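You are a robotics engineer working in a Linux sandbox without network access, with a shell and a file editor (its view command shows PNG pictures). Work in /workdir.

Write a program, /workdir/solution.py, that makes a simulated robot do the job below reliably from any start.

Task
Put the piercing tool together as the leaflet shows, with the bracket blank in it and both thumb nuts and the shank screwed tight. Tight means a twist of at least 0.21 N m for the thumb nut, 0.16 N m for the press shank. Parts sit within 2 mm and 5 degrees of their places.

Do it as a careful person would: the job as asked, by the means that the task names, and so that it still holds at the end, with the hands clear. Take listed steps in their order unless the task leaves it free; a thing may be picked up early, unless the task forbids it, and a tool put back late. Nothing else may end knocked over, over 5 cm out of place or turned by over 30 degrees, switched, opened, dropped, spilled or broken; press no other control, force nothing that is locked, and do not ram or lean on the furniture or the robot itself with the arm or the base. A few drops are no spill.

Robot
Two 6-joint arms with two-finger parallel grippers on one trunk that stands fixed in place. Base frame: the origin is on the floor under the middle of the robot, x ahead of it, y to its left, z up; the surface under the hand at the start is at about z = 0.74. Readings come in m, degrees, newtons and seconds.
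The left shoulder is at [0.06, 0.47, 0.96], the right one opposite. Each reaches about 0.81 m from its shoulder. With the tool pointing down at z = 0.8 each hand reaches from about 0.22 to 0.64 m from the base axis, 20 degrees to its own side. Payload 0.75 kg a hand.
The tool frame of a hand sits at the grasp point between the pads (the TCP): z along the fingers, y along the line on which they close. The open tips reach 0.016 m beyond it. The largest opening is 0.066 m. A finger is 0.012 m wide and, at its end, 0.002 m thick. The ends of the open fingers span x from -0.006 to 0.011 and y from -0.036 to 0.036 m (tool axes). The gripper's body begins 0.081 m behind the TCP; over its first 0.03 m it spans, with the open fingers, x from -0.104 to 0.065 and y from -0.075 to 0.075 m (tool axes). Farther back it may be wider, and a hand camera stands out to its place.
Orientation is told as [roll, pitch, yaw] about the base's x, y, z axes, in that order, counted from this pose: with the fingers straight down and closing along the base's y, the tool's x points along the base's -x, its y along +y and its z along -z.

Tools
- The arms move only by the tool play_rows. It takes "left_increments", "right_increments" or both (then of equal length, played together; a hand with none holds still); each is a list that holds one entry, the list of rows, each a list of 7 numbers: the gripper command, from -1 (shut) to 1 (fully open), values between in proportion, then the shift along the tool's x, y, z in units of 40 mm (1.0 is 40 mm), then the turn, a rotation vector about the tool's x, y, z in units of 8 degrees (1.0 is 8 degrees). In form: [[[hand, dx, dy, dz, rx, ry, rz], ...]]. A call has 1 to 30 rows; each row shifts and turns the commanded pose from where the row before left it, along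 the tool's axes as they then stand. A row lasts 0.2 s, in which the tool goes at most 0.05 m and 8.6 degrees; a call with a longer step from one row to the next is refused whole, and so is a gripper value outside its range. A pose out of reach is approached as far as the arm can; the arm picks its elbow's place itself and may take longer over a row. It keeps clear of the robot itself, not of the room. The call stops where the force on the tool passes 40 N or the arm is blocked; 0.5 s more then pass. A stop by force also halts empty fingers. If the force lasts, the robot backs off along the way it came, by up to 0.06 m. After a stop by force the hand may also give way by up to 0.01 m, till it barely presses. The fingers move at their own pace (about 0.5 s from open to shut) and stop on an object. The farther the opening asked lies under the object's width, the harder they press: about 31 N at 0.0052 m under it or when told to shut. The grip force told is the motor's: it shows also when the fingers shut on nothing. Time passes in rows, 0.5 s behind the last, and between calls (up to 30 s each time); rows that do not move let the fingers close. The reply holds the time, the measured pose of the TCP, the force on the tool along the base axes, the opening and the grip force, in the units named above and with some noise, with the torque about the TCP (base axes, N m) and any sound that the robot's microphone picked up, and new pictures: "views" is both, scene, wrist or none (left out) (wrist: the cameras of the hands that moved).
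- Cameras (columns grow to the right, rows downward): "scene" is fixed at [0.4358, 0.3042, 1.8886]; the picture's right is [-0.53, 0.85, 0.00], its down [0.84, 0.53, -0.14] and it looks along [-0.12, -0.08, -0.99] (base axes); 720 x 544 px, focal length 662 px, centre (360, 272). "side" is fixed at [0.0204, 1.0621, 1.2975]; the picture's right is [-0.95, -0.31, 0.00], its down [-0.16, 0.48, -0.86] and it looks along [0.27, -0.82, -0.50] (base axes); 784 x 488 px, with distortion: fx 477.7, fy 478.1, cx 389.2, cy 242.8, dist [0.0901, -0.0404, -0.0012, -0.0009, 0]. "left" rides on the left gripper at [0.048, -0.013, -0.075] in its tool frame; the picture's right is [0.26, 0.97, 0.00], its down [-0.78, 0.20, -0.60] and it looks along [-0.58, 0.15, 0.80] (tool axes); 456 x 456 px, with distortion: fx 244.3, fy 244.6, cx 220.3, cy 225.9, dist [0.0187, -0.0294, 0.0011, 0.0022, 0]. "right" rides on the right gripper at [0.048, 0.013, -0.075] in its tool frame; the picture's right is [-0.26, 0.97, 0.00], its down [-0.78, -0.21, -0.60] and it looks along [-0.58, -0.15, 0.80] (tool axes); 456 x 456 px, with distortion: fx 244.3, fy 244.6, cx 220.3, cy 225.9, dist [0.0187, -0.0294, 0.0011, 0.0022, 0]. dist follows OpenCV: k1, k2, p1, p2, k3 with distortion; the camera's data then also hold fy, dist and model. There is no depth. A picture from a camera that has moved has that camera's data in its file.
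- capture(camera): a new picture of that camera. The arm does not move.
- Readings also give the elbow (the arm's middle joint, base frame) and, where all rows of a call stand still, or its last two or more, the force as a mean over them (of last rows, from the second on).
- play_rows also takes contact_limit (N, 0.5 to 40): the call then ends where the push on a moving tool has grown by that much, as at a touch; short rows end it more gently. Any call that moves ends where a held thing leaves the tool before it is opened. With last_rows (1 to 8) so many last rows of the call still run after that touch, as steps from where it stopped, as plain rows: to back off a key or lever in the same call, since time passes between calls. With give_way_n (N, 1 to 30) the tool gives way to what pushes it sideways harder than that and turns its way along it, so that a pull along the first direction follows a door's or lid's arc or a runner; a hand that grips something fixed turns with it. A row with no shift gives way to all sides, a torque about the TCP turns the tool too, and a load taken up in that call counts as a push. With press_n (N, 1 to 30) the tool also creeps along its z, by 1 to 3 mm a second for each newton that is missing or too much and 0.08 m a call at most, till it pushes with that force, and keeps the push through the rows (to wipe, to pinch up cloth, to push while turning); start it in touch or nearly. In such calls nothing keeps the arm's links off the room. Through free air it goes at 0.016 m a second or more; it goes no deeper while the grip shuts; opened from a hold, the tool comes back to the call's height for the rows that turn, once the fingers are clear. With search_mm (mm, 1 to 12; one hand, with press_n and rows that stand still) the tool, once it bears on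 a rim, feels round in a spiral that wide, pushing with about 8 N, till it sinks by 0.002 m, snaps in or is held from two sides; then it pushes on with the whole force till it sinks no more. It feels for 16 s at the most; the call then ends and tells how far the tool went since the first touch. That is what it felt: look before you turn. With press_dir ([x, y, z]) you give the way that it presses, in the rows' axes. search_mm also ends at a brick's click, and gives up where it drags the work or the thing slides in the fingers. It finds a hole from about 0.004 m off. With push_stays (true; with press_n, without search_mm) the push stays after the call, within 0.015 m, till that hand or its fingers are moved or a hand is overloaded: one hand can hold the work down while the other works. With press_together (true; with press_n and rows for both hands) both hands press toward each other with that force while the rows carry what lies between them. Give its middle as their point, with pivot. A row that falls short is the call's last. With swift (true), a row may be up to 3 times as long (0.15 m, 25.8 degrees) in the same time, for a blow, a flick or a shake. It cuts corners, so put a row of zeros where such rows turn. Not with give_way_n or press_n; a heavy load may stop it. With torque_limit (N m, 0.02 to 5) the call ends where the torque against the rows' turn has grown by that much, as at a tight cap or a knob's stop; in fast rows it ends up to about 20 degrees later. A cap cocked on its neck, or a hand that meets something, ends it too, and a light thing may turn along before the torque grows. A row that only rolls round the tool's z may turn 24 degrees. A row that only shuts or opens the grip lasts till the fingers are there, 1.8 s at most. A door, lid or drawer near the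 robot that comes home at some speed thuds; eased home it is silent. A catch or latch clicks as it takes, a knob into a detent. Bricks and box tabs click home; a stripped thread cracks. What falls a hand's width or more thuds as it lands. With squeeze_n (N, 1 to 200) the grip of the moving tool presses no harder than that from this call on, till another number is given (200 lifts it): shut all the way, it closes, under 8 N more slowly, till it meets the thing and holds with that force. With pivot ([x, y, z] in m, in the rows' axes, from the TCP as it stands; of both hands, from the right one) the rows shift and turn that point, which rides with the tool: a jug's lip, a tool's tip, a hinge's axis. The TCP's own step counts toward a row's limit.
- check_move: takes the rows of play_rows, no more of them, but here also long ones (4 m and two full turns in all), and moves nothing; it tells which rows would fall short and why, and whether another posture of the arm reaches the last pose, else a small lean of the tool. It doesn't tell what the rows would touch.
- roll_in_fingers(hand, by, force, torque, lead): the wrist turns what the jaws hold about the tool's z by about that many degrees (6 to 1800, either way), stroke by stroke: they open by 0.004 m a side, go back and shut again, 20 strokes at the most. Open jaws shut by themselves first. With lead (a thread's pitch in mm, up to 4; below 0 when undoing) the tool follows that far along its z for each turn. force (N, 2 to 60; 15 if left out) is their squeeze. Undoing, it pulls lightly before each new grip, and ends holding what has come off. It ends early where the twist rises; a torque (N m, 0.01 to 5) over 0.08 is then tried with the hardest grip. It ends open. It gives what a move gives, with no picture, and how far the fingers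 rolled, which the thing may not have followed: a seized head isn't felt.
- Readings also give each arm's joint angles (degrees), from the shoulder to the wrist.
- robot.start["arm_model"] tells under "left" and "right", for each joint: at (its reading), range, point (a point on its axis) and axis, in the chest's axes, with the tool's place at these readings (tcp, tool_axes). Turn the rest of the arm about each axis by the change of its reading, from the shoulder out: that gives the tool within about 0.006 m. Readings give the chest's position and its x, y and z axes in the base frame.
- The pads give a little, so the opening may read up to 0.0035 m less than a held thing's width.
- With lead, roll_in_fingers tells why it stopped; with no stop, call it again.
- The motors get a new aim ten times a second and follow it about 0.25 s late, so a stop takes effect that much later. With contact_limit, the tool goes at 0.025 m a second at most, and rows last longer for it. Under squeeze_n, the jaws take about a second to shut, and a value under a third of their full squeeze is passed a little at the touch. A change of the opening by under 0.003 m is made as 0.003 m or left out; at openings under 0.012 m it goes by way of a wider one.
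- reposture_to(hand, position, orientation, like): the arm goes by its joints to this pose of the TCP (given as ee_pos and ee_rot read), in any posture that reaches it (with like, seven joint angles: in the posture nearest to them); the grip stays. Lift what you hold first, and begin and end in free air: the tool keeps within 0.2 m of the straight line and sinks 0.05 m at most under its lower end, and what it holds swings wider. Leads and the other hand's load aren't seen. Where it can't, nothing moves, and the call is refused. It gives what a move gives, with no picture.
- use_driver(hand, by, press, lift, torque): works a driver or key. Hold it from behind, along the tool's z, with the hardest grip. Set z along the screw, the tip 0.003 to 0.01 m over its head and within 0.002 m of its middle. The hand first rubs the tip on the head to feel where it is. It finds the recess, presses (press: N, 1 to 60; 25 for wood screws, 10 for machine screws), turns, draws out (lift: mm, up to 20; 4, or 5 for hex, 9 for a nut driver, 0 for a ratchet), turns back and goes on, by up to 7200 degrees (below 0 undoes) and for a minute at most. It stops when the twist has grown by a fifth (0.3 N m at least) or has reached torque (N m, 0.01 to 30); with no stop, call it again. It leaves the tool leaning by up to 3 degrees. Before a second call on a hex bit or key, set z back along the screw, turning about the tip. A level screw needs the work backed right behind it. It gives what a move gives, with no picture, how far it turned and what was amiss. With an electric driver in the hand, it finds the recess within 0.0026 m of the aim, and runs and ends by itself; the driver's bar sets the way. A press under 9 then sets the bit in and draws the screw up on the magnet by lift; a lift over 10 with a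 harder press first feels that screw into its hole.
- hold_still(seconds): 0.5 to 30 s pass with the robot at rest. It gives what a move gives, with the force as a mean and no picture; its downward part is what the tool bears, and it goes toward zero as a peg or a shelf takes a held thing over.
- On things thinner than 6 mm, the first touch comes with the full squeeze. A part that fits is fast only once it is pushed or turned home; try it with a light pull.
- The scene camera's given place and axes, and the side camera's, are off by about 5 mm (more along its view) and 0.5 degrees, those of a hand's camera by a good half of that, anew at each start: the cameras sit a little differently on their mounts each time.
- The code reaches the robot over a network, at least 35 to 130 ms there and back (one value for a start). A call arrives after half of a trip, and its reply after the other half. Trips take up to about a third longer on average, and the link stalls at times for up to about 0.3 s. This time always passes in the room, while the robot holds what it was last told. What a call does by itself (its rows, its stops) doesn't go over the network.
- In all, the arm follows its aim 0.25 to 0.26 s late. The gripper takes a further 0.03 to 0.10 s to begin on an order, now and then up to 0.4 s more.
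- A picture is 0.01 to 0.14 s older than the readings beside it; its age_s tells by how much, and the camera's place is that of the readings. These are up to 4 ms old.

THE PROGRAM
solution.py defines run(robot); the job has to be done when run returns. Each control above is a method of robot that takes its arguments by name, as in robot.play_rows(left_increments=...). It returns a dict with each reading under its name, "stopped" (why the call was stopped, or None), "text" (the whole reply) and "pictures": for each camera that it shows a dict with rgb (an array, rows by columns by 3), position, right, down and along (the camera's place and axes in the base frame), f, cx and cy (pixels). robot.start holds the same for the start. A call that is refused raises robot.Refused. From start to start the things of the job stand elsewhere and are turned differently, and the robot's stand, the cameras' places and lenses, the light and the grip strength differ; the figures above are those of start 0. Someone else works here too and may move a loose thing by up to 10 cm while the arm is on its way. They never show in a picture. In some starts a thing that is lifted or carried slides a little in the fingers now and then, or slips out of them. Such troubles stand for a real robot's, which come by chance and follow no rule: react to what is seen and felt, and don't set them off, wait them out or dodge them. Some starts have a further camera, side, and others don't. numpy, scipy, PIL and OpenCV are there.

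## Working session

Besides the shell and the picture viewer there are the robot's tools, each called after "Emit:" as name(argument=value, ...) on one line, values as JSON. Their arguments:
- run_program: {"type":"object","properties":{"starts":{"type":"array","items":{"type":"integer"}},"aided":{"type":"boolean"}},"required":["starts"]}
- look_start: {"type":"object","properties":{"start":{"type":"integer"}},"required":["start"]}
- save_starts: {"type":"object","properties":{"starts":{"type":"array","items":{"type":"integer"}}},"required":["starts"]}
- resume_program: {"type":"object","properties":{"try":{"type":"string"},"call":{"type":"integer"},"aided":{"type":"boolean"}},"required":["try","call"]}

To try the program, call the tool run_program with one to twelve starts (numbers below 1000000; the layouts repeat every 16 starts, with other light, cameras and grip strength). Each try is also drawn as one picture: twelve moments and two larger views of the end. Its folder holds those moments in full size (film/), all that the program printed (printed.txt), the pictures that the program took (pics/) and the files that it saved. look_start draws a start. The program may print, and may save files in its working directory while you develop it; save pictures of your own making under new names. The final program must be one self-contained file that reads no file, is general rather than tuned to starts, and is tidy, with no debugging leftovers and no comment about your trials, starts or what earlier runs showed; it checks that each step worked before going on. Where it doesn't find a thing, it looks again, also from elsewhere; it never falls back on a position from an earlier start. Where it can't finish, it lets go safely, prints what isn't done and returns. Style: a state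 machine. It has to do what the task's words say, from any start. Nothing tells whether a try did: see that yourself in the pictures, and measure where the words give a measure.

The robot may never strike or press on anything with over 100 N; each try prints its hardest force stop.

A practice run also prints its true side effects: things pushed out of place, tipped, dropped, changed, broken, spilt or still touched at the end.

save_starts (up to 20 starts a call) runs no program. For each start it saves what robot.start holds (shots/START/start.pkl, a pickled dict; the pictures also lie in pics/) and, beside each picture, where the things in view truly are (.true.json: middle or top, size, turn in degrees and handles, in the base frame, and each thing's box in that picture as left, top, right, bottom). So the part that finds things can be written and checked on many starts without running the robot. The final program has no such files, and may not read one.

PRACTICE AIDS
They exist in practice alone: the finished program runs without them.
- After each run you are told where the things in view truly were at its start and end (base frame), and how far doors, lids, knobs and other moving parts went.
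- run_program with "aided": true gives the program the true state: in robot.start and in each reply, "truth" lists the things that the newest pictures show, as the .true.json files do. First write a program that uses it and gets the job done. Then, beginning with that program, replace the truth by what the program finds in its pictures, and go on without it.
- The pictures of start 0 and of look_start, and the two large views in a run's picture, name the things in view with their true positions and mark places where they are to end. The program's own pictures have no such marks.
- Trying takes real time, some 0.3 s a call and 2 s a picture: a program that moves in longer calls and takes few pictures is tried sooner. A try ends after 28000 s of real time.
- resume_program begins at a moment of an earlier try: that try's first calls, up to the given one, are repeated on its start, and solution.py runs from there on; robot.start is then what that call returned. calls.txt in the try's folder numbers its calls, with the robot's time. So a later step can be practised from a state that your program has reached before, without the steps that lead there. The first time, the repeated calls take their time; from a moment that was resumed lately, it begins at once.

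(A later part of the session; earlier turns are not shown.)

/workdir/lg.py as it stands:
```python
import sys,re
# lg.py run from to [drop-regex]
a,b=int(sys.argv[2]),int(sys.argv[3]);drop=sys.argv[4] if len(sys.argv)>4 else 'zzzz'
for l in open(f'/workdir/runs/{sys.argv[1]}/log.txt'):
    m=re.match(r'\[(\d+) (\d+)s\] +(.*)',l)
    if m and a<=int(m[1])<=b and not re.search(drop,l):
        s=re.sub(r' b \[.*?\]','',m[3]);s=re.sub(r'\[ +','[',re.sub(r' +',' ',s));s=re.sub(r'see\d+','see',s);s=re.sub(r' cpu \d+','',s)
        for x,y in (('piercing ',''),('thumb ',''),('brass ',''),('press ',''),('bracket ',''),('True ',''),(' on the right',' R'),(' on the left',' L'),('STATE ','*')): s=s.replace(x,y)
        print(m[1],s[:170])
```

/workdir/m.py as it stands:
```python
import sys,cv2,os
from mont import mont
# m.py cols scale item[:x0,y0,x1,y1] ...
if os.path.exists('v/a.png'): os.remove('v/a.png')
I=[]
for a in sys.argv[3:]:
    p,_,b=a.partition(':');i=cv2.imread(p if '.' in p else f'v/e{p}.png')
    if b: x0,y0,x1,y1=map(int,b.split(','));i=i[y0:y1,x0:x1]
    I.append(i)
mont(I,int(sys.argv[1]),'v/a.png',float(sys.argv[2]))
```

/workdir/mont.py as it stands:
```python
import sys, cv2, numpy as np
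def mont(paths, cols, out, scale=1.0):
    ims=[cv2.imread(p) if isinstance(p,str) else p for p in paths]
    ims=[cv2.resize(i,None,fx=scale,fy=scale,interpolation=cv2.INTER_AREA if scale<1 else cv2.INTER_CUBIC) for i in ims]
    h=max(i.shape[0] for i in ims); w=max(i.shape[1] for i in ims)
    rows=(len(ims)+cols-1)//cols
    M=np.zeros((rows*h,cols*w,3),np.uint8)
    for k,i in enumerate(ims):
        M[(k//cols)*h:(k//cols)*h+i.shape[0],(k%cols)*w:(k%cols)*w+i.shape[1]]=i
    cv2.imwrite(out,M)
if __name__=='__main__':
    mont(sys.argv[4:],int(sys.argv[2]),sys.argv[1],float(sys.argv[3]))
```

Emit:
run_program(starts=[16,18,19,23,26,28,29,31])

```text
start 16: the program ran to its end; ended at 439 s after 177 calls; force stops 0; side effects: none; picture: runs/026_start16/film.png
truly, at the start (base frame, m): die plate middle [0.279, 0.358, 0.759], turned -97.0 degrees; bracket blank middle [0.284, 0.63, 0.75], turned 57.0 degrees; punch plate middle [0.507, 0.517, 0.745], turned 135.0 degrees; top plate middle [0.487, -0.025, 0.753], turned 98.0 degrees; die bush middle [0.469, 0.119, 0.747], turned 13.0 degrees; brass spacer middle [0.205, 0.263, 0.75], turned -64.0 degrees; die spring middle [0.226, 0.194, 0.759], turned -12.0 degrees; piercing punch middle [0.392, -0.214, 0.745], turned -134.0 degrees; die bush middle [0.378, 0.321, 0.747], turned 148.0 degrees; brass spacer middle [0.458, 0.28, 0.75], turned 44.0 degrees; die spring middle [0.215, 0.401, 0.759], turned -71.0 degrees; piercing punch middle [0.327, -0.165, 0.745], turned 175.0 degrees; thumb nut middle [0.301, -0.044, 0.747], turned 138.0 degrees; thumb nut middle [0.294, -0.249, 0.747], turned -115.0 degrees; press shank middle [0.284, 0.074, 0.753], turned 13.0 degrees; leaflet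 middle [0.613, 0.202, 0.883], turned -89.0 degrees
truly, at the end (base frame, m): die plate middle [0.385, 0.155, 0.777], turned 90.0 degrees; bracket blank middle [0.284, 0.63, 0.75], turned 57.0 degrees; punch plate middle [0.507, 0.517, 0.745], turned 135.0 degrees; top plate middle [0.487, -0.025, 0.753], turned 98.0 degrees; die bush middle [0.177, -0.054, 0.747], turned 156.0 degrees; brass spacer middle [0.205, 0.263, 0.75], turned -64.0 degrees; die spring middle [0.226, 0.194, 0.759], turned -12.0 degrees; piercing punch middle [0.392, -0.214, 0.745], turned -134.0 degrees; die bush middle [0.386, 0.114, 0.765], turned 99.0 degrees; brass spacer middle [0.458, 0.28, 0.75], turned 44.0 degrees; die spring middle [0.215, 0.401, 0.759], turned -71.0 degrees; piercing punch middle [0.327, -0.165, 0.745], turned 175.0 degrees; thumb nut middle [0.301, -0.044, 0.747], turned 138.0 degrees; thumb nut middle [0.294, -0.249, 0.747], turned -115.0 degrees; press shank middle [0.284, 0.074, 0.753], turned 13.0 degrees
[85] Trouble: the die bush has turned in the fingers
[177] Not done: die bush on the left, bracket blank, brass spacer on the right, brass spacer on the left, die spring
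end report die bush on the left calls 177 t 439 cpu 43

start 18: the program ran to its end; ended at 991 s after 675 calls; force stops 0; side effects: none; picture: runs/026_start18/film.png
truly, at the start (base frame, m): die plate middle [0.396, 0.257, 0.759], turned -103.0 degrees; bracket blank middle [0.517, 0.356, 0.75], turned -88.0 degrees; punch plate middle [0.704, 0.329, 0.745], turned 135.0 degrees; top plate middle [0.598, -0.355, 0.753], turned -25.0 degrees; die bush middle [0.616, -0.102, 0.747], turned 147.0 degrees; brass spacer middle [0.362, 0.002, 0.75], turned 46.0 degrees; die spring middle [0.525, 0.209, 0.759], turned -124.0 degrees; piercing punch middle [0.412, 0.052, 0.745], turned 74.0 degrees; die bush middle [0.352, 0.078, 0.747], turned -61.0 degrees; brass spacer middle [0.633, 0.214, 0.75], turned 27.0 degrees; die spring middle [0.618, 0.116, 0.759], turned -122.0 degrees; piercing punch middle [0.392, -0.176, 0.745], turned 103.0 degrees; thumb nut middle [0.444, -0.29, 0.747], turned -12.0 degrees; thumb nut middle [0.45, 0.121, 0.747], turned -177.0 degrees; press shank middle [0.396, -0.093, 0.753], turned 56.0 degrees
truly, at the end (base frame, m): die plate middle [0.536, 0.006, 0.777], turned 90.0 degrees; bracket blank middle [0.517, 0.356, 0.75], turned -88.0 degrees; punch plate middle [0.704, 0.329, 0.745], turned 135.0 degrees; top plate middle [0.598, -0.355, 0.753], turned -25.0 degrees; die bush middle [0.616, -0.102, 0.747], turned 147.0 degrees; brass spacer middle [0.362, 0.002, 0.75], turned 46.0 degrees; die spring middle [0.525, 0.209, 0.759], turned -124.0 degrees; piercing punch middle [0.412, 0.052, 0.745], turned 74.0 degrees; die bush middle [0.328, 0.086, 0.747], turned 5.0 degrees; brass spacer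 middle [0.633, 0.214, 0.75], turned 27.0 degrees; die spring middle [0.618, 0.116, 0.759], turned -122.0 degrees; piercing punch middle [0.392, -0.176, 0.745], turned 103.0 degrees; thumb nut middle [0.444, -0.29, 0.747], turned -12.0 degrees; thumb nut middle [0.45, 0.121, 0.747], turned -177.0 degrees; press shank middle [0.396, -0.093, 0.753], turned 56.0 degrees
[98] Trouble: the die bush has turned in the fingers
[129] Trouble: the right arm fell short
[163] Trouble: the die bush has turned in the fingers
[485] Trouble: the die bush has turned in the fingers
[542] Trouble: the die bush has turned in the fingers
[585] Trouble: the die bush has turned in the fingers
[659] Trouble: the die bush has turned in the fingers
[675] Not done: die bush on the right, die bush on the left, bracket blank, brass spacer on the right, brass spacer 
end report die bush on the right calls 675 t 991 cpu 61

start 19: the program ran to its end; ended at 1862 s after 1345 calls; force stops 0; side effects: none; picture: runs/026_start19/film.png
truly, at the start (base frame, m): die plate middle [0.301, 0.131, 0.759], turned -122.0 degrees; bracket blank middle [0.371, 0.57, 0.75], turned 103.0 degrees; punch plate middle [0.521, 0.128, 0.745], turned -78.0 degrees; top plate middle [0.487, -0.212, 0.753], turned -94.0 degrees; die bush middle [0.548, 0.343, 0.747], turned -177.0 degrees; brass spacer middle [0.254, 0.277, 0.75], turned 62.0 degrees; die spring middle [0.492, 0.445, 0.759], turned 156.0 degrees; piercing punch middle [0.371, -0.053, 0.745], turned -71.0 degrees; die bush middle [0.326, 0.265, 0.747], turned -112.0 degrees; brass spacer middle [0.447, 0.283, 0.75], turned 70.0 degrees; die spring middle [0.401, 0.288, 0.759], turned -31.0 degrees; piercing punch middle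 [0.675, -0.181, 0.745], turned 8.0 degrees; thumb nut middle [0.265, -0.035, 0.747], turned 95.0 degrees; thumb nut middle [0.305, -0.171, 0.747], turned -42.0 degrees; press shank middle [0.602, -0.143, 0.753], turned 77.0 degrees; leaflet middle [0.664, 0.135, 0.883], turned -89.0 degrees
truly, at the end (base frame, m): die plate middle [0.435, 0.105, 0.777], turned -90.0 degrees; bracket blank middle [0.435, 0.105, 0.782], turned -90.0 degrees; punch plate middle [0.436, 0.105, 0.821], turned -90.0 degrees; top plate middle [0.435, 0.105, 0.839], turned 90.0 degrees; die bush middle [0.435, 0.064, 0.765], turned -118.0 degrees; brass spacer middle [0.435, 0.022, 0.768], turned -85.0 degrees; die spring middle [0.435, 0.189, 0.797], turned -23.0 degrees; piercing punch middle [0.435, 0.063, 0.812], turned 99.0 degrees; die bush middle [0.436, 0.146, 0.765], turned 9.0 degrees; brass spacer middle [0.435, 0.189, 0.768], turned -112.0 degrees; die spring middle [0.435, 0.021, 0.797], turned 53.0 degrees; thumb nut middle [0.435, 0.021, 0.848], turned -63.0 degrees; thumb nut middle [0.435, 0.189, 0.848], turned -88.0 degrees; press shank middle [0.435, 0.105, 0.863], turned -173.0 degrees
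[1345] The piercing tool is together, with the nuts and the shank tight.
end report ALL calls 1345 t 1862 cpu 101

start 23: the program ran to its end; ended at 1875 s after 1363 calls; force stops 0; side effects: none; picture: runs/026_start23/film.png
truly, at the start (base frame, m): die plate middle [0.459, 0.454, 0.759], turned 13.0 degrees; bracket blank middle [0.471, 0.625, 0.75], turned -68.0 degrees; punch plate middle [0.686, 0.543, 0.745], turned -115.0 degrees; top plate middle [0.691, -0.19, 0.753], turned 74.0 degrees; die bush middle [0.284, 0.478, 0.747], turned 89.0 degrees; brass spacer middle [0.419, 0.212, 0.75], turned -65.0 degrees; die spring middle [0.579, 0.224, 0.759], turned -134.0 degrees; piercing punch middle [0.32, 0.121, 0.745], turned 70.0 degrees; die bush middle [0.615, 0.374, 0.747], turned 108.0 degrees; brass spacer middle [0.357, 0.281, 0.75], turned -25.0 degrees; die spring middle [0.58, 0.141, 0.759], turned 148.0 degrees; piercing punch middle [0.593, 0.073, 0.745], turned 127.0 degrees; thumb nut middle [0.473, -0.198, 0.747], turned 80.0 degrees; thumb nut middle [0.308, 0.019, 0.747], turned -99.0 degrees; press shank middle [0.383, 0.082, 0.753], turned 74.0 degrees
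truly, at the end (base frame, m): die plate middle [0.485, 0.155, 0.777], turned 90.0 degrees; bracket blank middle [0.485, 0.155, 0.782], turned -90.0 degrees; punch plate middle [0.485, 0.154, 0.821], turned 90.0 degrees; top plate middle [0.485, 0.154, 0.839], turned -90.0 degrees; die bush middle [0.485, 0.196, 0.765], turned 176.0 degrees; brass spacer middle [0.485, 0.239, 0.768], turned -66.0 degrees; die spring middle [0.485, 0.07, 0.797], turned -24.0 degrees; piercing punch middle [0.485, 0.196, 0.812], turned 122.0 degrees; die bush middle [0.486, 0.113, 0.765], turned 168.0 degrees; brass spacer middle [0.486, 0.071, 0.768], turned 156.0 degrees; die spring middle [0.486, 0.239, 0.797], turned 157.0 degrees; piercing punch middle [0.485, 0.114, 0.812], turned 105.0 degrees; thumb nut middle [0.485, 0.239, 0.848], turned 82.0 degrees; thumb nut middle [0.485, 0.071, 0.848], turned 119.0 degrees; press shank middle [0.485, 0.154, 0.863], turned -166.0 degrees
[1363] The piercing tool is together, with the nuts and the shank tight.
end report ALL calls 1363 t 1875 cpu 98

start 26: the program ran to its end; ended at 1737 s after 1254 calls; force stops 0; side effects: none; picture: runs/026_start26/film.png
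truly, at the start (base frame, m): die plate middle [0.222, 0.321, 0.759], turned -104.0 degrees; bracket blank middle [0.459, 0.438, 0.75], turned -172.0 degrees; punch plate middle [0.389, 0.271, 0.745], turned -174.0 degrees; top plate middle [0.552, -0.322, 0.753], turned -104.0 degrees; die bush middle [0.418, 0.33, 0.747], turned -6.0 degrees; brass spacer middle [0.224, 0.052, 0.75], turned -176.0 degrees; die spring middle [0.315, 0.532, 0.759], turned -137.0 degrees; piercing punch middle [0.452, -0.183, 0.745], turned 62.0 degrees; die bush middle [0.27, 0.189, 0.747], turned 131.0 degrees; brass spacer middle [0.225, 0.551, 0.75], turned 146.0 degrees; die spring middle [0.291, 0.336, 0.759], turned -67.0 degrees; piercing punch middle [0.294, -0.163, 0.745], turned -13.0 degrees; thumb nut middle [0.263, -0.317, 0.747], turned 144.0 degrees; thumb nut middle [0.23, -0.087, 0.747], turned -137.0 degrees; press shank middle [0.442, -0.35, 0.753], turned 133.0 degrees; leaflet middle [0.586, 0.047, 0.883], turned -89.0 degrees
truly, at the end (base frame, m): die plate middle [0.385, 0.054, 0.777], turned 90.0 degrees; bracket blank middle [0.386, 0.055, 0.782], turned -90.0 degrees; punch plate middle [0.385, 0.054, 0.821], turned -90.0 degrees; top plate middle [0.386, 0.056, 0.839], turned -90.0 degrees; die bush middle [0.385, 0.013, 0.765], turned -81.0 degrees; brass spacer middle [0.385, -0.029, 0.768], turned 3.0 degrees; die spring middle [0.386, -0.029, 0.797], turned 53.0 degrees; piercing punch middle [0.385, 0.013, 0.812], turned 117.0 degrees; die bush middle [0.386, 0.095, 0.765], turned -94.0 degrees; brass spacer middle [0.385, 0.138, 0.768], turned -21.0 degrees; die spring middle [0.386, 0.139, 0.797], turned 143.0 degrees; piercing punch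 middle [0.385, 0.096, 0.812], turned 115.0 degrees; thumb nut middle [0.385, -0.029, 0.848], turned -23.0 degrees; thumb nut middle [0.385, 0.139, 0.848], turned -115.0 degrees; press shank middle [0.386, 0.056, 0.863], turned 142.0 degrees
[1254] The piercing tool is together, with the nuts and the shank tight.
end report ALL calls 1254 t 1737 cpu 113

start 28: the program ran to its end; ended at 1587 s after 1005 calls; force stops 0; side effects: none; picture: runs/026_start28/film.png
truly, at the start (base frame, m): die plate middle [0.249, 0.217, 0.759], turned -47.0 degrees; bracket blank middle [0.247, 0.405, 0.75], turned 86.0 degrees; punch plate middle [0.546, 0.506, 0.745], turned 91.0 degrees; top plate middle [0.566, -0.219, 0.753], turned 40.0 degrees; die bush middle [0.311, 0.389, 0.747], turned -44.0 degrees; brass spacer middle [0.444, 0.56, 0.75], turned 101.0 degrees; die spring middle [0.459, 0.427, 0.759], turned 16.0 degrees; piercing punch middle [0.276, -0.125, 0.745], turned -115.0 degrees; die bush middle [0.214, 0.601, 0.747], turned 149.0 degrees; brass spacer middle [0.394, 0.406, 0.75], turned -11.0 degrees; die spring middle [0.362, 0.333, 0.759], turned 165.0 degrees; piercing punch middle [0.416, -0.055, 0.745], turned 159.0 degrees; thumb nut middle [0.425, -0.237, 0.747], turned 107.0 degrees; thumb nut middle [0.317, -0.052, 0.747], turned 27.0 degrees; press shank middle [0.306, -0.183, 0.753], turned 77.0 degrees; leaflet middle [0.586, 0.119, 0.883], turned -80.0 degrees
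truly, at the end (base frame, m): die plate middle [0.265, 0.247, 0.759], turned -62.0 degrees; bracket blank middle [0.247, 0.405, 0.75], turned 86.0 degrees; punch plate middle [0.546, 0.506, 0.745], turned 91.0 degrees; top plate middle [0.566, -0.219, 0.753], turned 40.0 degrees; die bush middle [0.311, 0.389, 0.747], turned -44.0 degrees; brass spacer middle [0.444, 0.56, 0.75], turned 101.0 degrees; die spring middle [0.459, 0.427, 0.759], turned 16.0 degrees; piercing punch middle [0.276, -0.125, 0.745], turned -115.0 degrees; die bush middle [0.214, 0.601, 0.747], turned 149.0 degrees; brass spacer middle [0.394, 0.406, 0.75], turned -11.0 degrees; die spring middle [0.362, 0.333, 0.759], turned 165.0 degrees; piercing punch middle [0.416, -0.055, 0.745], turned 159.0 degrees; thumb nut middle [0.425, -0.237, 0.747], turned 107.0 degrees; thumb nut middle [0.317, -0.052, 0.747], turned 27.0 degrees; press shank middle [0.306, -0.183, 0.753], turned 77.0 degrees
[213] Trouble: the die plate has turned in the fingers
[351] Trouble: the die plate has turned in the fingers
[507] Trouble: the die plate has turned in the fingers
[656] Trouble: the die plate has turned in the fingers
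[831] Trouble: the die plate has turned in the fingers
[980] Trouble: the die plate has turned in the fingers
[983] Trouble: stopped in row 26 (left hand): the held thing left the tool; the commanded pose is now the measured o
[1005] Not done: die plate, die bush on the right, die bush on the left, bracket blank, brass spacer on the right, br
end report die plate calls 1005 t 1587 cpu 99

start 29: the program ran to its end; ended at 1863 s after 1327 calls; force stops 0; side effects: none; picture: runs/026_start29/film.png
truly, at the start (base frame, m): die plate middle [0.262, 0.121, 0.759], turned 100.0 degrees; bracket blank middle [0.252, 0.488, 0.75], turned -98.0 degrees; punch plate middle [0.491, 0.32, 0.745], turned -89.0 degrees; top plate middle [0.496, -0.344, 0.753], turned 91.0 degrees; die bush middle [0.298, 0.322, 0.747], turned 89.0 degrees; brass spacer middle [0.394, 0.304, 0.75], turned -100.0 degrees; die spring middle [0.431, 0.243, 0.759], turned 9.0 degrees; piercing punch middle [0.479, -0.143, 0.745], turned -169.0 degrees; die bush middle [0.22, 0.252, 0.747], turned -112.0 degrees; brass spacer middle [0.468, 0.061, 0.75], turned -70.0 degrees; die spring middle [0.341, 0.215, 0.759], turned -8.0 degrees; piercing punch middle [0.326, -0.316, 0.745], turned 23.0 degrees; thumb nut middle [0.29, -0.106, 0.747], turned -50.0 degrees; thumb nut middle [0.323, -0.253, 0.747], turned -176.0 degrees; press shank middle [0.482, -0.048, 0.753], turned 124.0 degrees; leaflet middle [0.616, 0.052, 0.883], turned -89.0 degrees
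truly, at the end (base frame, m): die plate middle [0.385, 0.054, 0.777], turned -90.0 degrees; bracket blank middle [0.385, 0.054, 0.782], turned -89.0 degrees; punch plate middle [0.386, 0.054, 0.821], turned -90.0 degrees; top plate middle [0.385, 0.056, 0.839], turned 90.0 degrees; die bush middle [0.386, 0.013, 0.765], turned 31.0 degrees; brass spacer middle [0.385, -0.03, 0.768], turned 7.0 degrees; die spring middle [0.385, -0.03, 0.797], turned -37.0 degrees; piercing punch middle [0.385, 0.096, 0.812], turned 114.0 degrees; die bush middle [0.385, 0.095, 0.765], turned 157.0 degrees; brass spacer middle [0.385, 0.138, 0.768], turned -114.0 degrees; die spring middle [0.385, 0.139, 0.797], turned -81.0 degrees; piercing punch middle [0.386, 0.013, 0.812], turned 95.0 degrees; thumb nut middle [0.385, -0.029, 0.848], turned 129.0 degrees; thumb nut middle [0.385, 0.139, 0.848], turned 141.0 degrees; press shank middle [0.385, 0.056, 0.863], turned 117.0 degrees
[1327] The piercing tool is together, with the nuts and the shank tight.
end report ALL calls 1327 t 1863 cpu 107

start 31: the program ran to its end; ended at 2005 s after 1425 calls; force stops 0; side effects: none; picture: runs/026_start31/film.png
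truly, at the start (base frame, m): die plate middle [0.445, 0.282, 0.759], turned -14.0 degrees; bracket blank middle [0.314, 0.532, 0.75], turned -51.0 degrees; punch plate middle [0.53, 0.516, 0.745], turned -120.0 degrees; top plate middle [0.501, -0.291, 0.753], turned -124.0 degrees; die bush middle [0.353, 0.111, 0.747], turned 179.0 degrees; brass spacer middle [0.341, 0.317, 0.75], turned -116.0 degrees; die spring middle [0.575, 0.33, 0.759], turned 171.0 degrees; piercing punch middle [0.25, -0.028, 0.745], turned -68.0 degrees; die bush middle [0.364, 0.424, 0.747], turned 49.0 degrees; brass spacer middle [0.341, 0.197, 0.75], turned 128.0 degrees; die spring middle [0.248, 0.11, 0.759], turned 63.0 degrees; piercing punch middle [0.374, -0.226, 0.745], turned 165.0 degrees; thumb nut middle [0.696, -0.215, 0.747], turned 99.0 degrees; thumb nut middle [0.262, -0.242, 0.747], turned -81.0 degrees; press shank middle [0.345, -0.349, 0.753], turned -155.0 degrees; leaflet middle [0.613, 0.045, 0.883], turned -90.0 degrees
truly, at the end (base frame, m): die plate middle [0.436, 0.105, 0.777], turned 90.0 degrees; bracket blank middle [0.436, 0.104, 0.782], turned -90.0 degrees; punch plate middle [0.436, 0.105, 0.821], turned 90.0 degrees; top plate middle [0.435, 0.105, 0.839], turned 90.0 degrees; die bush middle [0.435, 0.064, 0.765], turned 88.0 degrees; brass spacer middle [0.435, 0.188, 0.768], turned -87.0 degrees; die spring middle [0.435, 0.188, 0.797], turned -70.0 degrees; piercing punch middle [0.436, 0.146, 0.812], turned 99.0 degrees; die bush middle [0.436, 0.146, 0.765], turned 153.0 degrees; brass spacer middle [0.436, 0.021, 0.768], turned 66.0 degrees; die spring middle [0.435, 0.02, 0.797], turned -126.0 degrees; piercing punch middle [0.436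, 0.064, 0.812], turned 96.0 degrees; thumb nut middle [0.435, 0.189, 0.848], turned 170.0 degrees; thumb nut middle [0.435, 0.021, 0.848], turned -180.0 degrees; press shank middle [0.435, 0.105, 0.863], turned 170.0 degrees
[1425] The piercing tool is together, with the nuts and the shank tight.
end report ALL calls 1425 t 2005 cpu 107
```

```bash
cd /workdir; cat > st.sh <<'E'
python lg.py $1 $2 $3 | grep -E "\*|plan|PRINT|DONE" | grep -vE "\*turn|\*regrip${4:+|$4}" | sed -E 's/(\*[a-z_]+) .*/\1/; s/ stop None//; s/array//' | cut -c1-100 | tr '\n' '|'; echo
E
sh st.sh 026_start16 50 177; python lg.py 026_start16 118 150 'move|see base' | cut -c1-200
```

```text
54 *push_home|60 *release|63 *check|65 DONE die plate tries 1 misses 0 strokes 0 [0.3 -0.5 0. ] tilt 0.0|65 *choose|67 plan die bush(383,324) left lean -0 cost 1.5|67 plan die bush(474,121) left lean -0 cost 1.5|67 *pick|80 *lift|82 *bring|83 *line_up|85 PRINT Trouble: the die bush has turned in the fingers|85 *recover|87 *set_down|96 *choose|99 plan die bush(383,324) left lean -0 cost 1.5|99 plan die bush(238,-3) left lean -0 cost 1.6|99 *pick|110 *lift|112 *bring|113 *line_up|116 *insert|120 *push_home|120 *release|123 *check|125 DONE die bush R tries 3 misses 0 strokes 0 [0.1 0. 0. ] tilt 0.2|125 *choose|128 plan die bush(238,-3) left lean -0 cost 1.6|128 *pick|132 *choose|135 *search|135 *choose|136 *search|145 *choose|147 *search|156 *choose|159 plan die bush/(182,-54,132) None|159 *search|174 *choose|177 plan die bush(178,-49) None|177 *search|177 *give_up|177 *finish|177 *report|177 PRINT Not done: die bush L, blank, spacer R, spacer L, die spring R, die spring L, punch plate, |
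120 see die bush 0.80 n96 d0.7 [-0.2 0.1 0.7 0.2 2.1 -0. ]
120 *push_home die bush R
120 *release die bush R
121 grip l 23.0 -> 22.6 0.1 
123 *check die bush R
125 see base 0.77 n1482 d0.8 [-0.2 0.5 0. 0.1 -0.1 -0.1]
125 see die plate 0.60 n2233 d1.1 [-0.1 0. 0. -0.1 -0.1 0.2]
125 see die bush 0.80 n95 d1.4 [0. -0.2 -1.3 1.1 -2.2 -0. ]
125 DONE die bush R tries 3 misses 0 strokes 0 [0.1 0. 0. ] tilt 0.2
125 *choose die bush L
128 survey128 0.4s + - 
128 plan die bush(238,-3) left lean -0 cost 1.6 stop None
128 *pick die bush L
129 grip l 66.0 -> 65.9 0.0 
132 see die bush False 0.02 n194 d0.1 [-0.3 0.2 -0. -0. 0. -0. ]
132 survey132 0.3s + - 
132 *choose die bush L
135 survey135 0.5s + - 
135 *search die bush L
135 *choose die bush L
136 survey136 0.4s + - 
136 *search die bush L
138 survey138 0.4s + nut(299,-249) punch/(396,-212,136) punch/(332,-164,86) - 
141 see base 0.88 n1157 d2.2 [0.7 -1.3 -0.3 -0.2 0.3 -0. ]
141 survey141 0.5s + shank/(286,75,-166) die spring(227,196) nut(305,-43) - 
143 survey143 0.3s + die spring(216,404) spacer(206,264) - 
145 see base 0.84 n693 d1.4 [-0.6 1.1 0. 0.1 0.1 0.1]
145 survey145 0.2s + spacer(459,284) - 
145 *choose die bush L
147 survey147 0.4s + - 
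147 *search die bush L
149 survey149 0.3s + punch/(398,-213,136) - 
```

```bash
cd /workdir && python lg.py 026_start28 28 78 | cut -c1-150; ls runs/026_start28/w | grep '^o' | sort -V | head -24 | tr '\n' ' '
```

```text
28 move l 47.9 off [-1.5 0.5 -0.5 -0. -0. -0.7] F [4. -3.7 0.1] 
29 see base 0.60 n1512 d5.2 [-1.7 -3.3 1.6 -0.1 -0.6 -0.6]
29 see leaflet False 0.17 n221 d2.4 [-12.3 8.1 2.9 0.2 0.1 -0.3]
30 move l 660.9 off [-1.8 0.2 -0. 0.3 0.2 0.6] F [0.8 2.4 1.5] 
31 survey31 1.7s + punch plate(553,515,91) punch plate(575,-225,40) shank/(309,-180,-104) nut(431,-233) die spring(463,436) nut(322,-50) spacer(448,56
33 move l 731.7 off [-3.3 -2.8 0.3 -0.1 0.2 -0.1] F [-3.3 3.5 -0.2] 
34 survey34 0.2s + - 
35 move l 538.5 off [1. 1.3 1.2 0.2 0.2 0.2] F [3.5 0.4 0.2] 
36 survey36 0.7s + blank(251,433,91) punch/(541,642,-175) die bush(313,425) die bush(205,624) - 
37 move l 630.2 off [0.1 -1.6 -0.5 -0.1 0. -0.5] F [-0.7 5.3 -0.9] 
38 see base 0.56 n881 d2.0 [-0. -1.6 2. 0. -0.4 0.3]
38 survey38 1.3s + block(435,-64,94) shank/(238,234,-56) punch/(269,249,123) die bush/(255,206,152) - 
39 move l 363.2 off [0. 1.4 0.7 -0.2 0.3 0.3] F [-6. 6.2 -1. ] 
40 survey40 0.2s + - 
42 move l 819.8 off [-3.2 0.7 -0.1 -0.2 0.3 0.4] F [0.4 2.7 0.3] 
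43 move r 478.3 off [-0.2 0.2 2. 0.5 -0.2 0.1] F [1.3 1.5 1.8] 
44 survey44 0.4s + punch/(544,-114,12) - 
45 move r 261.6 off [-0.1 -0.3 -1.8 -0.3 0.3 -0.2] F [-3.3 -4. 0.7] 
46 see base False 0.26 n169 d3.7 [7.6 -13.7 -5. -0.9 0. -1.2]
46 survey46 1.0s + block(374,-75,90) shank/(293,-190,-104) nut(306,-55) blank(336,40,163) - 
47 move r 721.6 off [0.4 -0.6 -1.7 0.2 0.2 -0.3] F [0.2 -3.3 0.9] 
49 move l 777.8 off [-4.7 -0.8 -2.7 0.3 0.5 -0.4] F [-3.1 4.2 -0.2] 
50 survey50 0.2s + - 
51 move l 294.9 off [0.5 -1. -0.6 0.1 -0.4 0.1] F [1.3 -2.4 -0.7] 
52 see base 0.63 n1039 d3.8 [0.9 -4.4 2. 0.3 0. -0.8]
52 survey52 0.9s + die plate(264,224,137) die spring(373,349) blank(313,487,77) - 
53 move l 535.4 off [-2.2 0.9 0.5 0.3 -0.1 0.3] F [0.4 -0.3 -2. ] 
54 move r 633.8 off [1.7 -3.5 1.2 0. 0.2 0.3] F [-3.9 -2.2 0.4] 
55 survey55 0.2s + nut(412,-237) - 
56 move r 632.9 off [0.6 -0.6 -0. -0.1 0.1 -0. ] F [0.4 -3.4 0.4] 
58 move l 848.7 off [-3.9 -1.5 1.5 0.1 0.1 -0.5] F [-3.3 5.8 0.9] 
59 survey59 0.2s + - 
60 move l 615.8 off [0.7 2. 0.7 0.1 0. 0.1] F [0.1 -0.4 1.2] 
61 survey61 0.2s + - 
62 move l 448.3 off [-3.2 -1.9 -0.8 -0.1 0.3 0.3] F [1.1 -0.1 1. ] 
63 survey63 0.2s + - 
64 move l 512.9 off [-1.2 1.9 2. 0.2 0.1 0.1] F [-0.3 0. 2. ] 
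65 survey65 0.3s + die bush(202,614) - 
66 move l 228.6 off [-0.1 1.6 -2.1 0.2 -0.1 0.4] F [-1.9 0.9 -0.6] 
67 see base 0.75 n157 d4.3 [-4.5 3.3 -6.1 0.8 0.5 -0.4]
67 survey67 0.6s + spacer(401,422) die bush(318,398) - blank(313,487,77)
68 move l 208.7 off [0.8 0.4 0.4 -0.1 -0.2 0.1] F [-4.3 -1.2 -0.5] 
69 survey69 0.2s + - 
70 move l 423.6 off [1.5 -0.1 -0.2 0.1 0.2 -0.6] F [0.4 2.2 0.9] 
71 move r 680.6 off [0.6 -0.1 -0.7 0.1 -0.1 0.3] F [-1.3 -2.7 0.4] 
72 survey72 0.4s + punch/(267,-135,157) - 
73 move r 321.7 off [-0.1 0.6 -0.1 0.5 0.2 -0.4] F [-5.9 -4.3 -1.4] 
74 survey74 0.2s + - 
76 move r 838.2 off [-0.5 0.6 0.3 0.1 0.1 -0.1] F [0.3 -3.2 1.1] 
78 move l 787.8 off [-0.5 0.8 -0. -0.1 0. -0.2] F [-6. 6.5 -0.2] 
o5.jpg o7.jpg o10.jpg o12.jpg o16.jpg o18.jpg o20.jpg o24.jpg o26.jpg o29.jpg o31.jpg o34.jpg o36.jpg o38.jpg o40.jpg o44.jpg o46.jpg o50.jpg o52.jpg o55.jpg o59.jpg o61.jpg o63.jpg o65.jpg 
```

```bash
cd /workdir && python lg.py 026_start28 0 27 move | cut -c1-260; python m.py 3 0.5 runs/026_start28/w/o7.jpg runs/026_start28/w/o10.jpg runs/026_start28/w/o12.jpg runs/026_start28/w/o16.jpg runs/026_start28/w/o24.jpg runs/026_start28/w/o29.jpg;  python - <<'E'
import cv2
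a=cv2.imread('v/a.png');b=cv2.imread('runs/026_start28/w/o5.jpg');b=cv2.resize(b,None,fx=a.shape[1]/b.shape[1]*.7,fy=a.shape[1]/b.shape[1]*.7)
import numpy as np
c=np.zeros((b.shape[0],a.shape[1],3),np.uint8);c[:,:b.shape[1]]=b
cv2.imwrite('v/a.png',np.vstack([c,a]))
E
```

```text
0 *take_stock die plate
5 survey5 3.6s + leaflet(592,123,-80) punch plate(552,516,91) shank/(309,-180,-104) nut(430,-233) die spring(463,436) nut(322,-51) spacer(448,569) punch/(375,-83,-95) punch
7 survey7 1.6s + shank/(380,57,-175) - 
10 survey10 1.1s + - 
12 survey12 2.5s + base(438,181,-80) die plate(285,239,131) blank(292,435,84) punch/(380,189,-89) - 
16 see base False 0.35 n1246 d3.6 [74. 19.4 37.3 2.8 -7.6 2.5]
16 see leaflet 0.99 n578 d1.7 [1.8 6.5 0.2 -1.3 -2.6 2.8]
18 see base False 0.36 n1486 d4.3 [26.1 -10.9 -2.5 -0.2 -1.4 -7.9]
18 see leaflet 1.00 n451 d2.6 [-9.1 13.8 8.6 1.1 -0.8 1.5]
20 see base False 0.21 n1887 d3.2 [39. 8.3 5.1 0.3 -0.3 0.6]
20 see leaflet 0.95 n682 d2.3 [9.2 -8.7 1.3 0.2 -0.8 -1.1]
24 see base 0.75 n1712 d4.9 [-30.4 -11.8 -3. 3.1 -0.4 -12.4]
24 see leaflet 0.65 n476 d3.5 [-6.5 -0. -13.1 -1. -0.2 2. ]
26 see base 0.63 n1962 d4.7 [-1.9 -5.3 -2.8 -0.8 -0.5 -0. ]
26 see leaflet False 0.12 n377 d1.5 [-2.9 2.8 1. 0.1 0. -1. ]
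```

View /workdir/v/a.png

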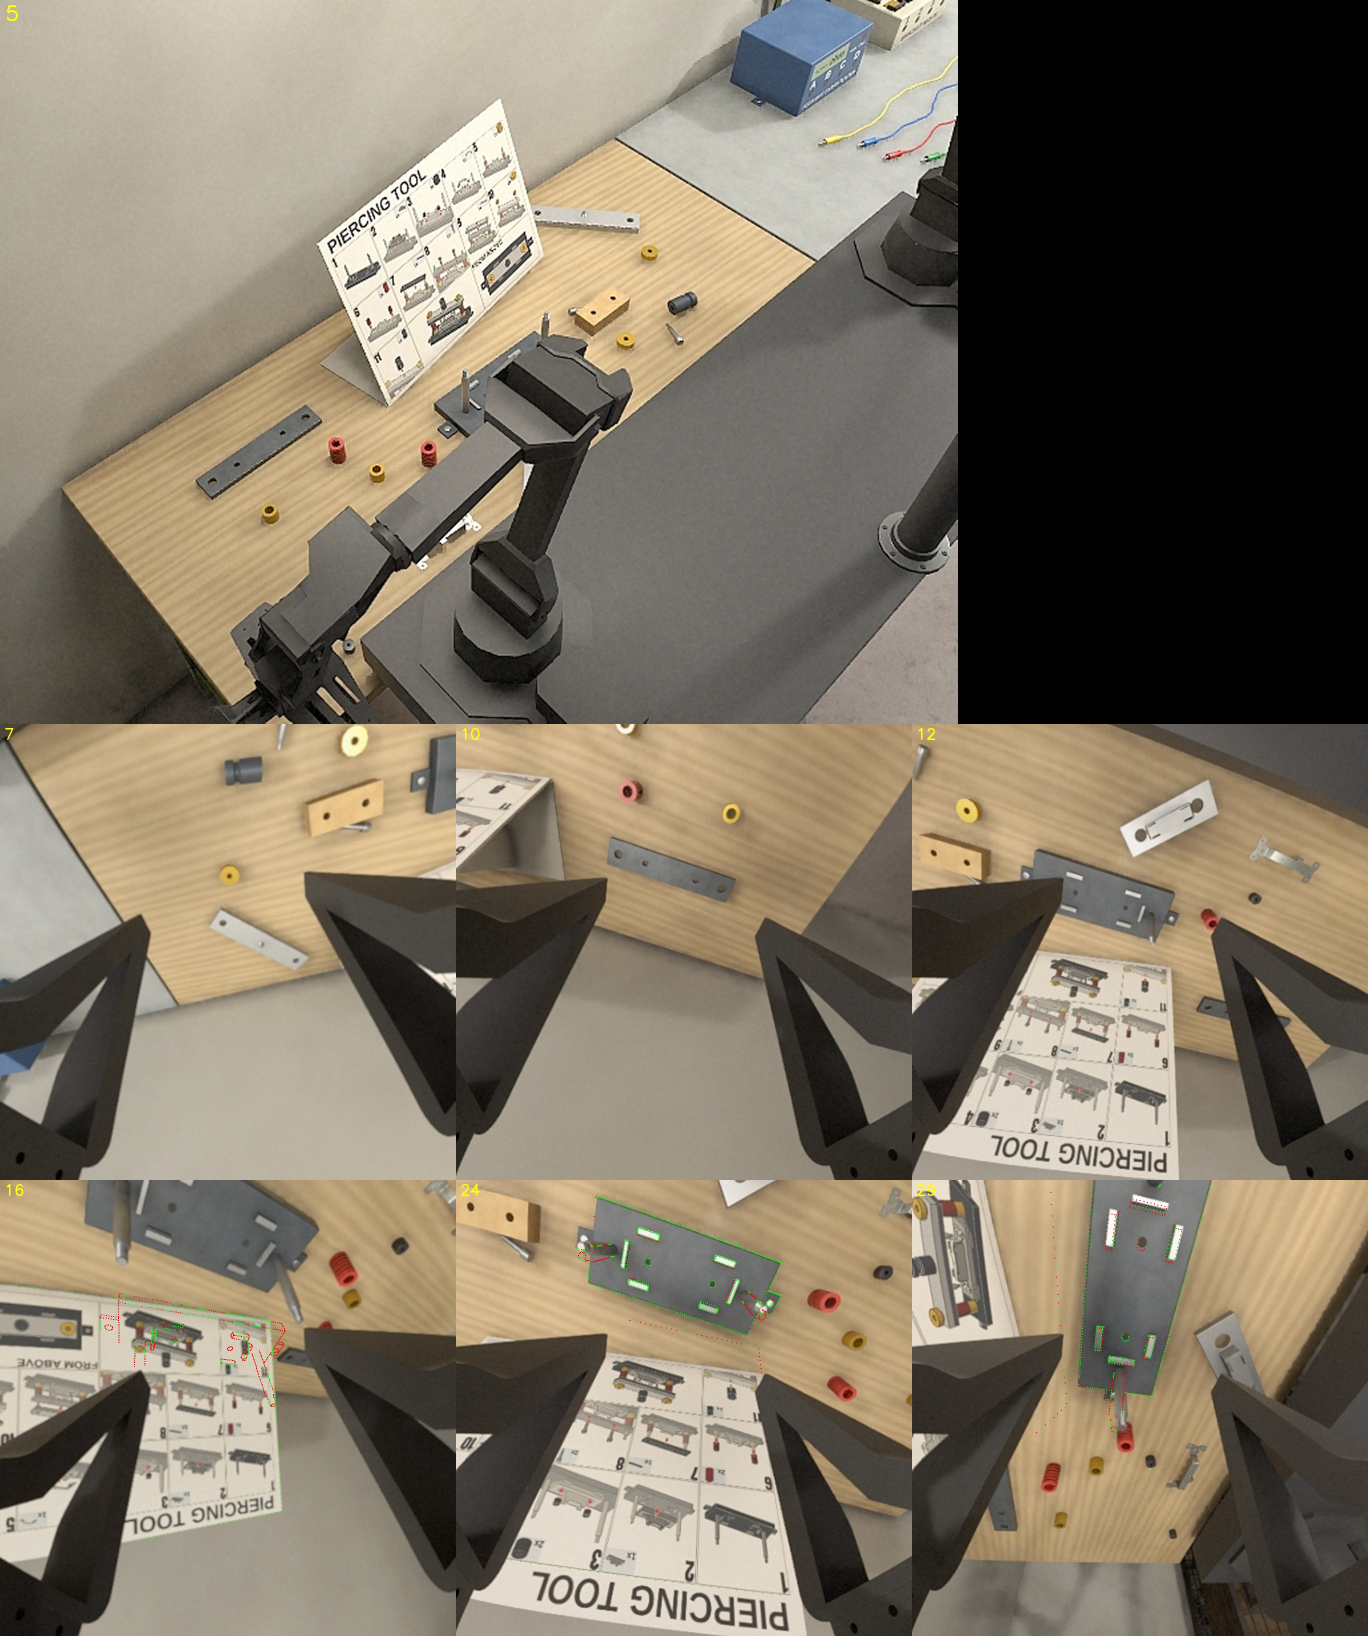

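```bash
cd /workdir && python lg.py 026_start16 79 85 'see (base|die pl)'; sh st.sh 026_start18 28 220; python lg.py 026_start18 76 100 'see (base|die pl)'; cat src/s44_belief.py
```

```text
79 move l 3.7 off [0.6 -0.5 0.3 -0.1 -0.1 0.1] F [-2.8 1.6 -1.2] 
80 grip l 0.0 -> 14.4 31.8 
80 *lift die bush R
81 move l 16.0 off [2.1 -1.8 0.5 -0.2 -0.3 0. ] F [2.7 -1.3 -2.9] 
82 see die bush 0.78 n156 d1.6 [-0.3 0.6 -0. -1.3 -1.2 -0. ]
82 *bring die bush R
83 move l 93.1 off [-1.8 -2.5 4.3 -0.6 -0.4 0.1] F [1.2 -2.6 3. ] 
83 *line_up die bush R
85 see base 0.86 n1226 d1.3 [0.1 -0.8 -0.1 -0.3 -0.1 0. ]
85 see die plate 0.75 n1840 d2.1 [0. 0.8 0.2 -0. 0.2 -0.3]
85 see die bush 0.79 n149 d2.8 JUMP [2.8 0.2 -0.9 0.2 18.6 -0.3]
85 PRINT Trouble: the die bush has turned in the fingers
85 *recover die bush R
39 *lift|41 *bring|43 *line_up|50 *insert|54 *push_home|68 *release|71 *check|73 DONE die plate tries 1 misses 0 strokes 0 [0.6 -0.5 0. ] tilt 0.0|73 *choose|76 plan die bush(350,83) right lean 15 cost 6.9|76 plan die bush(611,-98) right lean 32 cost 12.2|76 *pick|92 *lift|94 *bring|96 *line_up|98 PRINT Trouble: the die bush has turned in the fingers|98 *recover|101 *set_down|110 *choose|112 plan die bush(324,-200) right lean 15 cost 6.5|112 plan die bush(611,-98) right lean 26 cost 11.5|112 *pick|124 *lift|126 *bring|127 *line_up|129 PRINT Trouble: the right arm fell short|129 *recover|131 *set_down|140 *choose|143 plan die bush(322,-201) right lean 15 cost 6.6|143 plan die bush(611,-98) right lean 32 cost 12.1|143 *pick|153 *lift|155 *bring|156 *line_up|163 PRINT Trouble: the die bush has turned in the fingers|163 *recover|166 *set_down|177 *choose|180 plan die bush(325,-67) right lean 15 cost 6.6|180 plan die bush(611,-98) right lean 32 cost 12.1|180 *pick|193 *lift|195 *bring|196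 *line_up|214 *insert|
76 survey76 0.7s + - 
76 plan die bush(350,83) right lean 15 cost 6.9 stop None
76 plan die bush(611,-98) right lean 32 cost 12.2 stop None
76 *pick die bush R
77 grip r 66.0 -> 65.9 0.0 
79 move r 885.0 off [-5.9 -0.4 0.3 0. 0. 0.2] F [-3.3 -6.6 1.4] 
80 see die bush 0.88 n166 d2.3 [-0.5 -3.3 -2.3 -0.3 0.4 0. ]
80 see punch 0.57 n345 d1.4 [1.3 -2.7 -0.6 0.1 0.3 -1. ]
81 grip r 25.0 -> 25.3 0.1 
82 move r 28.5 off [3.4 -1.4 1.2 0.1 -0.1 -0.4] F [1. 1.8 0.9] 
83 move r 3.9 off [0.3 -0.9 -2.1 -0.4 0. -0.1] F [-3. -7. 0.8] 
84 move r 2.3 off [0.7 2.4 2.6 0.5 -0.2 0.1] F [-0.1 -1.7 -1.5] 
85 move r 3.4 off [0.6 2. 2.2 0.6 -0.2 0.1] F [0.6 2.4 1.7] 
86 move r 3.2 off [-0.5 -0.7 -1.1 -0.2 0.1 0.1] F [1. 3.4 -0.9] 
87 move r 10.0 off [0.3 -1.3 -0.6 -0.3 -0.1 0.2] F [-0.2 1.8 1.7] 
88 move r 8.3 off [-0.2 -2.5 -2.3 -0.8 0.1 0.3] F [-2.4 -6. 1.4] 
89 see die bush 0.86 n244 d2.9 [-0.4 -0.4 -2.5 -0.3 -0.3 0. ]
90 move r 2.2 off [1.3 -0.5 0.7 -0. -0. 0. ] F [-0.2 1. 1.5] 
91 move r 1.3 off [-0.5 -0.4 0.1 -0.1 0.1 -0.1] F [-0.4 -0.1 -0.4] 
92 grip r 0.0 -> 14.3 32.7 
92 *lift die bush R
93 move r 16.0 off [-0. 0.2 -1.3 -0.3 0.1 -0. ] F [0.3 -1.1 -2.4] 
94 see die bush 0.87 n148 d1.0 [-1.2 -0.2 0.2 -0.5 0.1 -0.2]
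94 *bring die bush R
96 move r 223.8 off [3.9 -7.4 1. -0. -0.2 -0.5] F [1.7 0.8 1.6] 
96 *line_up die bush R
98 see base 0.91 n1284 d2.4 [1.9 -0.6 1.3 0. -0.4 -0.2]
98 see die plate 0.77 n2162 d0.4 [-0. -0.1 -0.1 -0. 0. -0. ]
98 see die bush 0.86 n149 d3.2 JUMP [-4.3 -0.6 0.8 0.2 -13.8 -0.5]
98 PRINT Trouble: the die bush has turned in the fingers
98 *recover die bush R
# ------------------------------------------------------------------ what is believed about poses

class Belief:
    """A Kalman filter over the arms' errors, the cameras' mounts and the things' poses."""

    def __init__(self):
        self.members = []
        self.spread = np.zeros((0, 0))

    def _slot(self, member):
        start = sum(other.size for other in self.members[:self.members.index(member)])
        return slice(start, start + member.size)

    def add(self, member, spread):
        self.members.append(member)
        self.spread = linalg.block_diag(self.spread, spread)

    def remove(self, member):
        slot = self._slot(member)
        self.spread = np.delete(np.delete(self.spread, slot, 0), slot, 1)
        self.members.remove(member)

    def rows_of(self, member):
        return np.eye(member.size, len(self.spread), self._slot(member).start)

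    def redefine(self, member, rows, noise):
        """From now on the member's error is what rows make of all errors, with some noise."""
        slot, shared = self._slot(member), rows @ self.spread
        self.spread[slot], self.spread[:, slot] = shared, shared.T
        self.spread[slot, slot] = shared @ rows.T + noise

    def update(self, rows, information, pull):
        shared = self.spread @ rows.T
        gain = shared @ np.linalg.inv(np.eye(len(rows)) + information @ rows @ shared)
        self.spread -= gain @ information @ shared.T
        self.spread = (self.spread + self.spread.T) / 2
        step = gain @ pull
        for member in self.members:
            member.correct(step[self._slot(member)])


class Room:
    """The robot's base frame."""

    def __init__(self, belief):
        self.belief, self.pose = belief, np.eye(4)

    def rows(self):
        return np.zeros((6, len(self.belief.spread)))


class Frame:
    """A pose that is fixed to a parent; rows() tells how it depends on the belief's errors."""
    size = 6

    def __init__(self, parent, local, spread):
        self.belief, self.parent, self.local = parent.belief, parent, local
        self.belief.add(self, spread)

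    @property
    def pose(self):
        return self.parent.pose @ self.local

    def rows(self):
        R = self.parent.pose[:3, :3]
        return lever(R @ self.local[:3, 3]) @ self.parent.rows() + axes_change(R) @ self.belief.rows_of(self)

    def correct(self, step):
        self.local = nudged(self.local, step)

    def seen_from(self, other):
        T, C = self.pose, other.pose
        return inverse(C) @ T, axes_change(C[:3, :3].T) @ (self.rows() - lever(T[:3, 3] - C[:3, 3]) @ other.rows())

    def attach(self, parent):
        """Keeps its pose and goes with another parent from now on."""
        local, rows = self.seen_from(parent)
        self.belief.redefine(self, rows, 0)
        self.parent, self.local = parent, local

    def put(self, parent, local, spread):
        self.belief.redefine(self, 0 * self.belief.rows_of(self), spread)
        self.parent, self.local = parent, local

    def loosen(self, spread):
        self.belief.redefine(self, self.belief.rows_of(self), spread)
```

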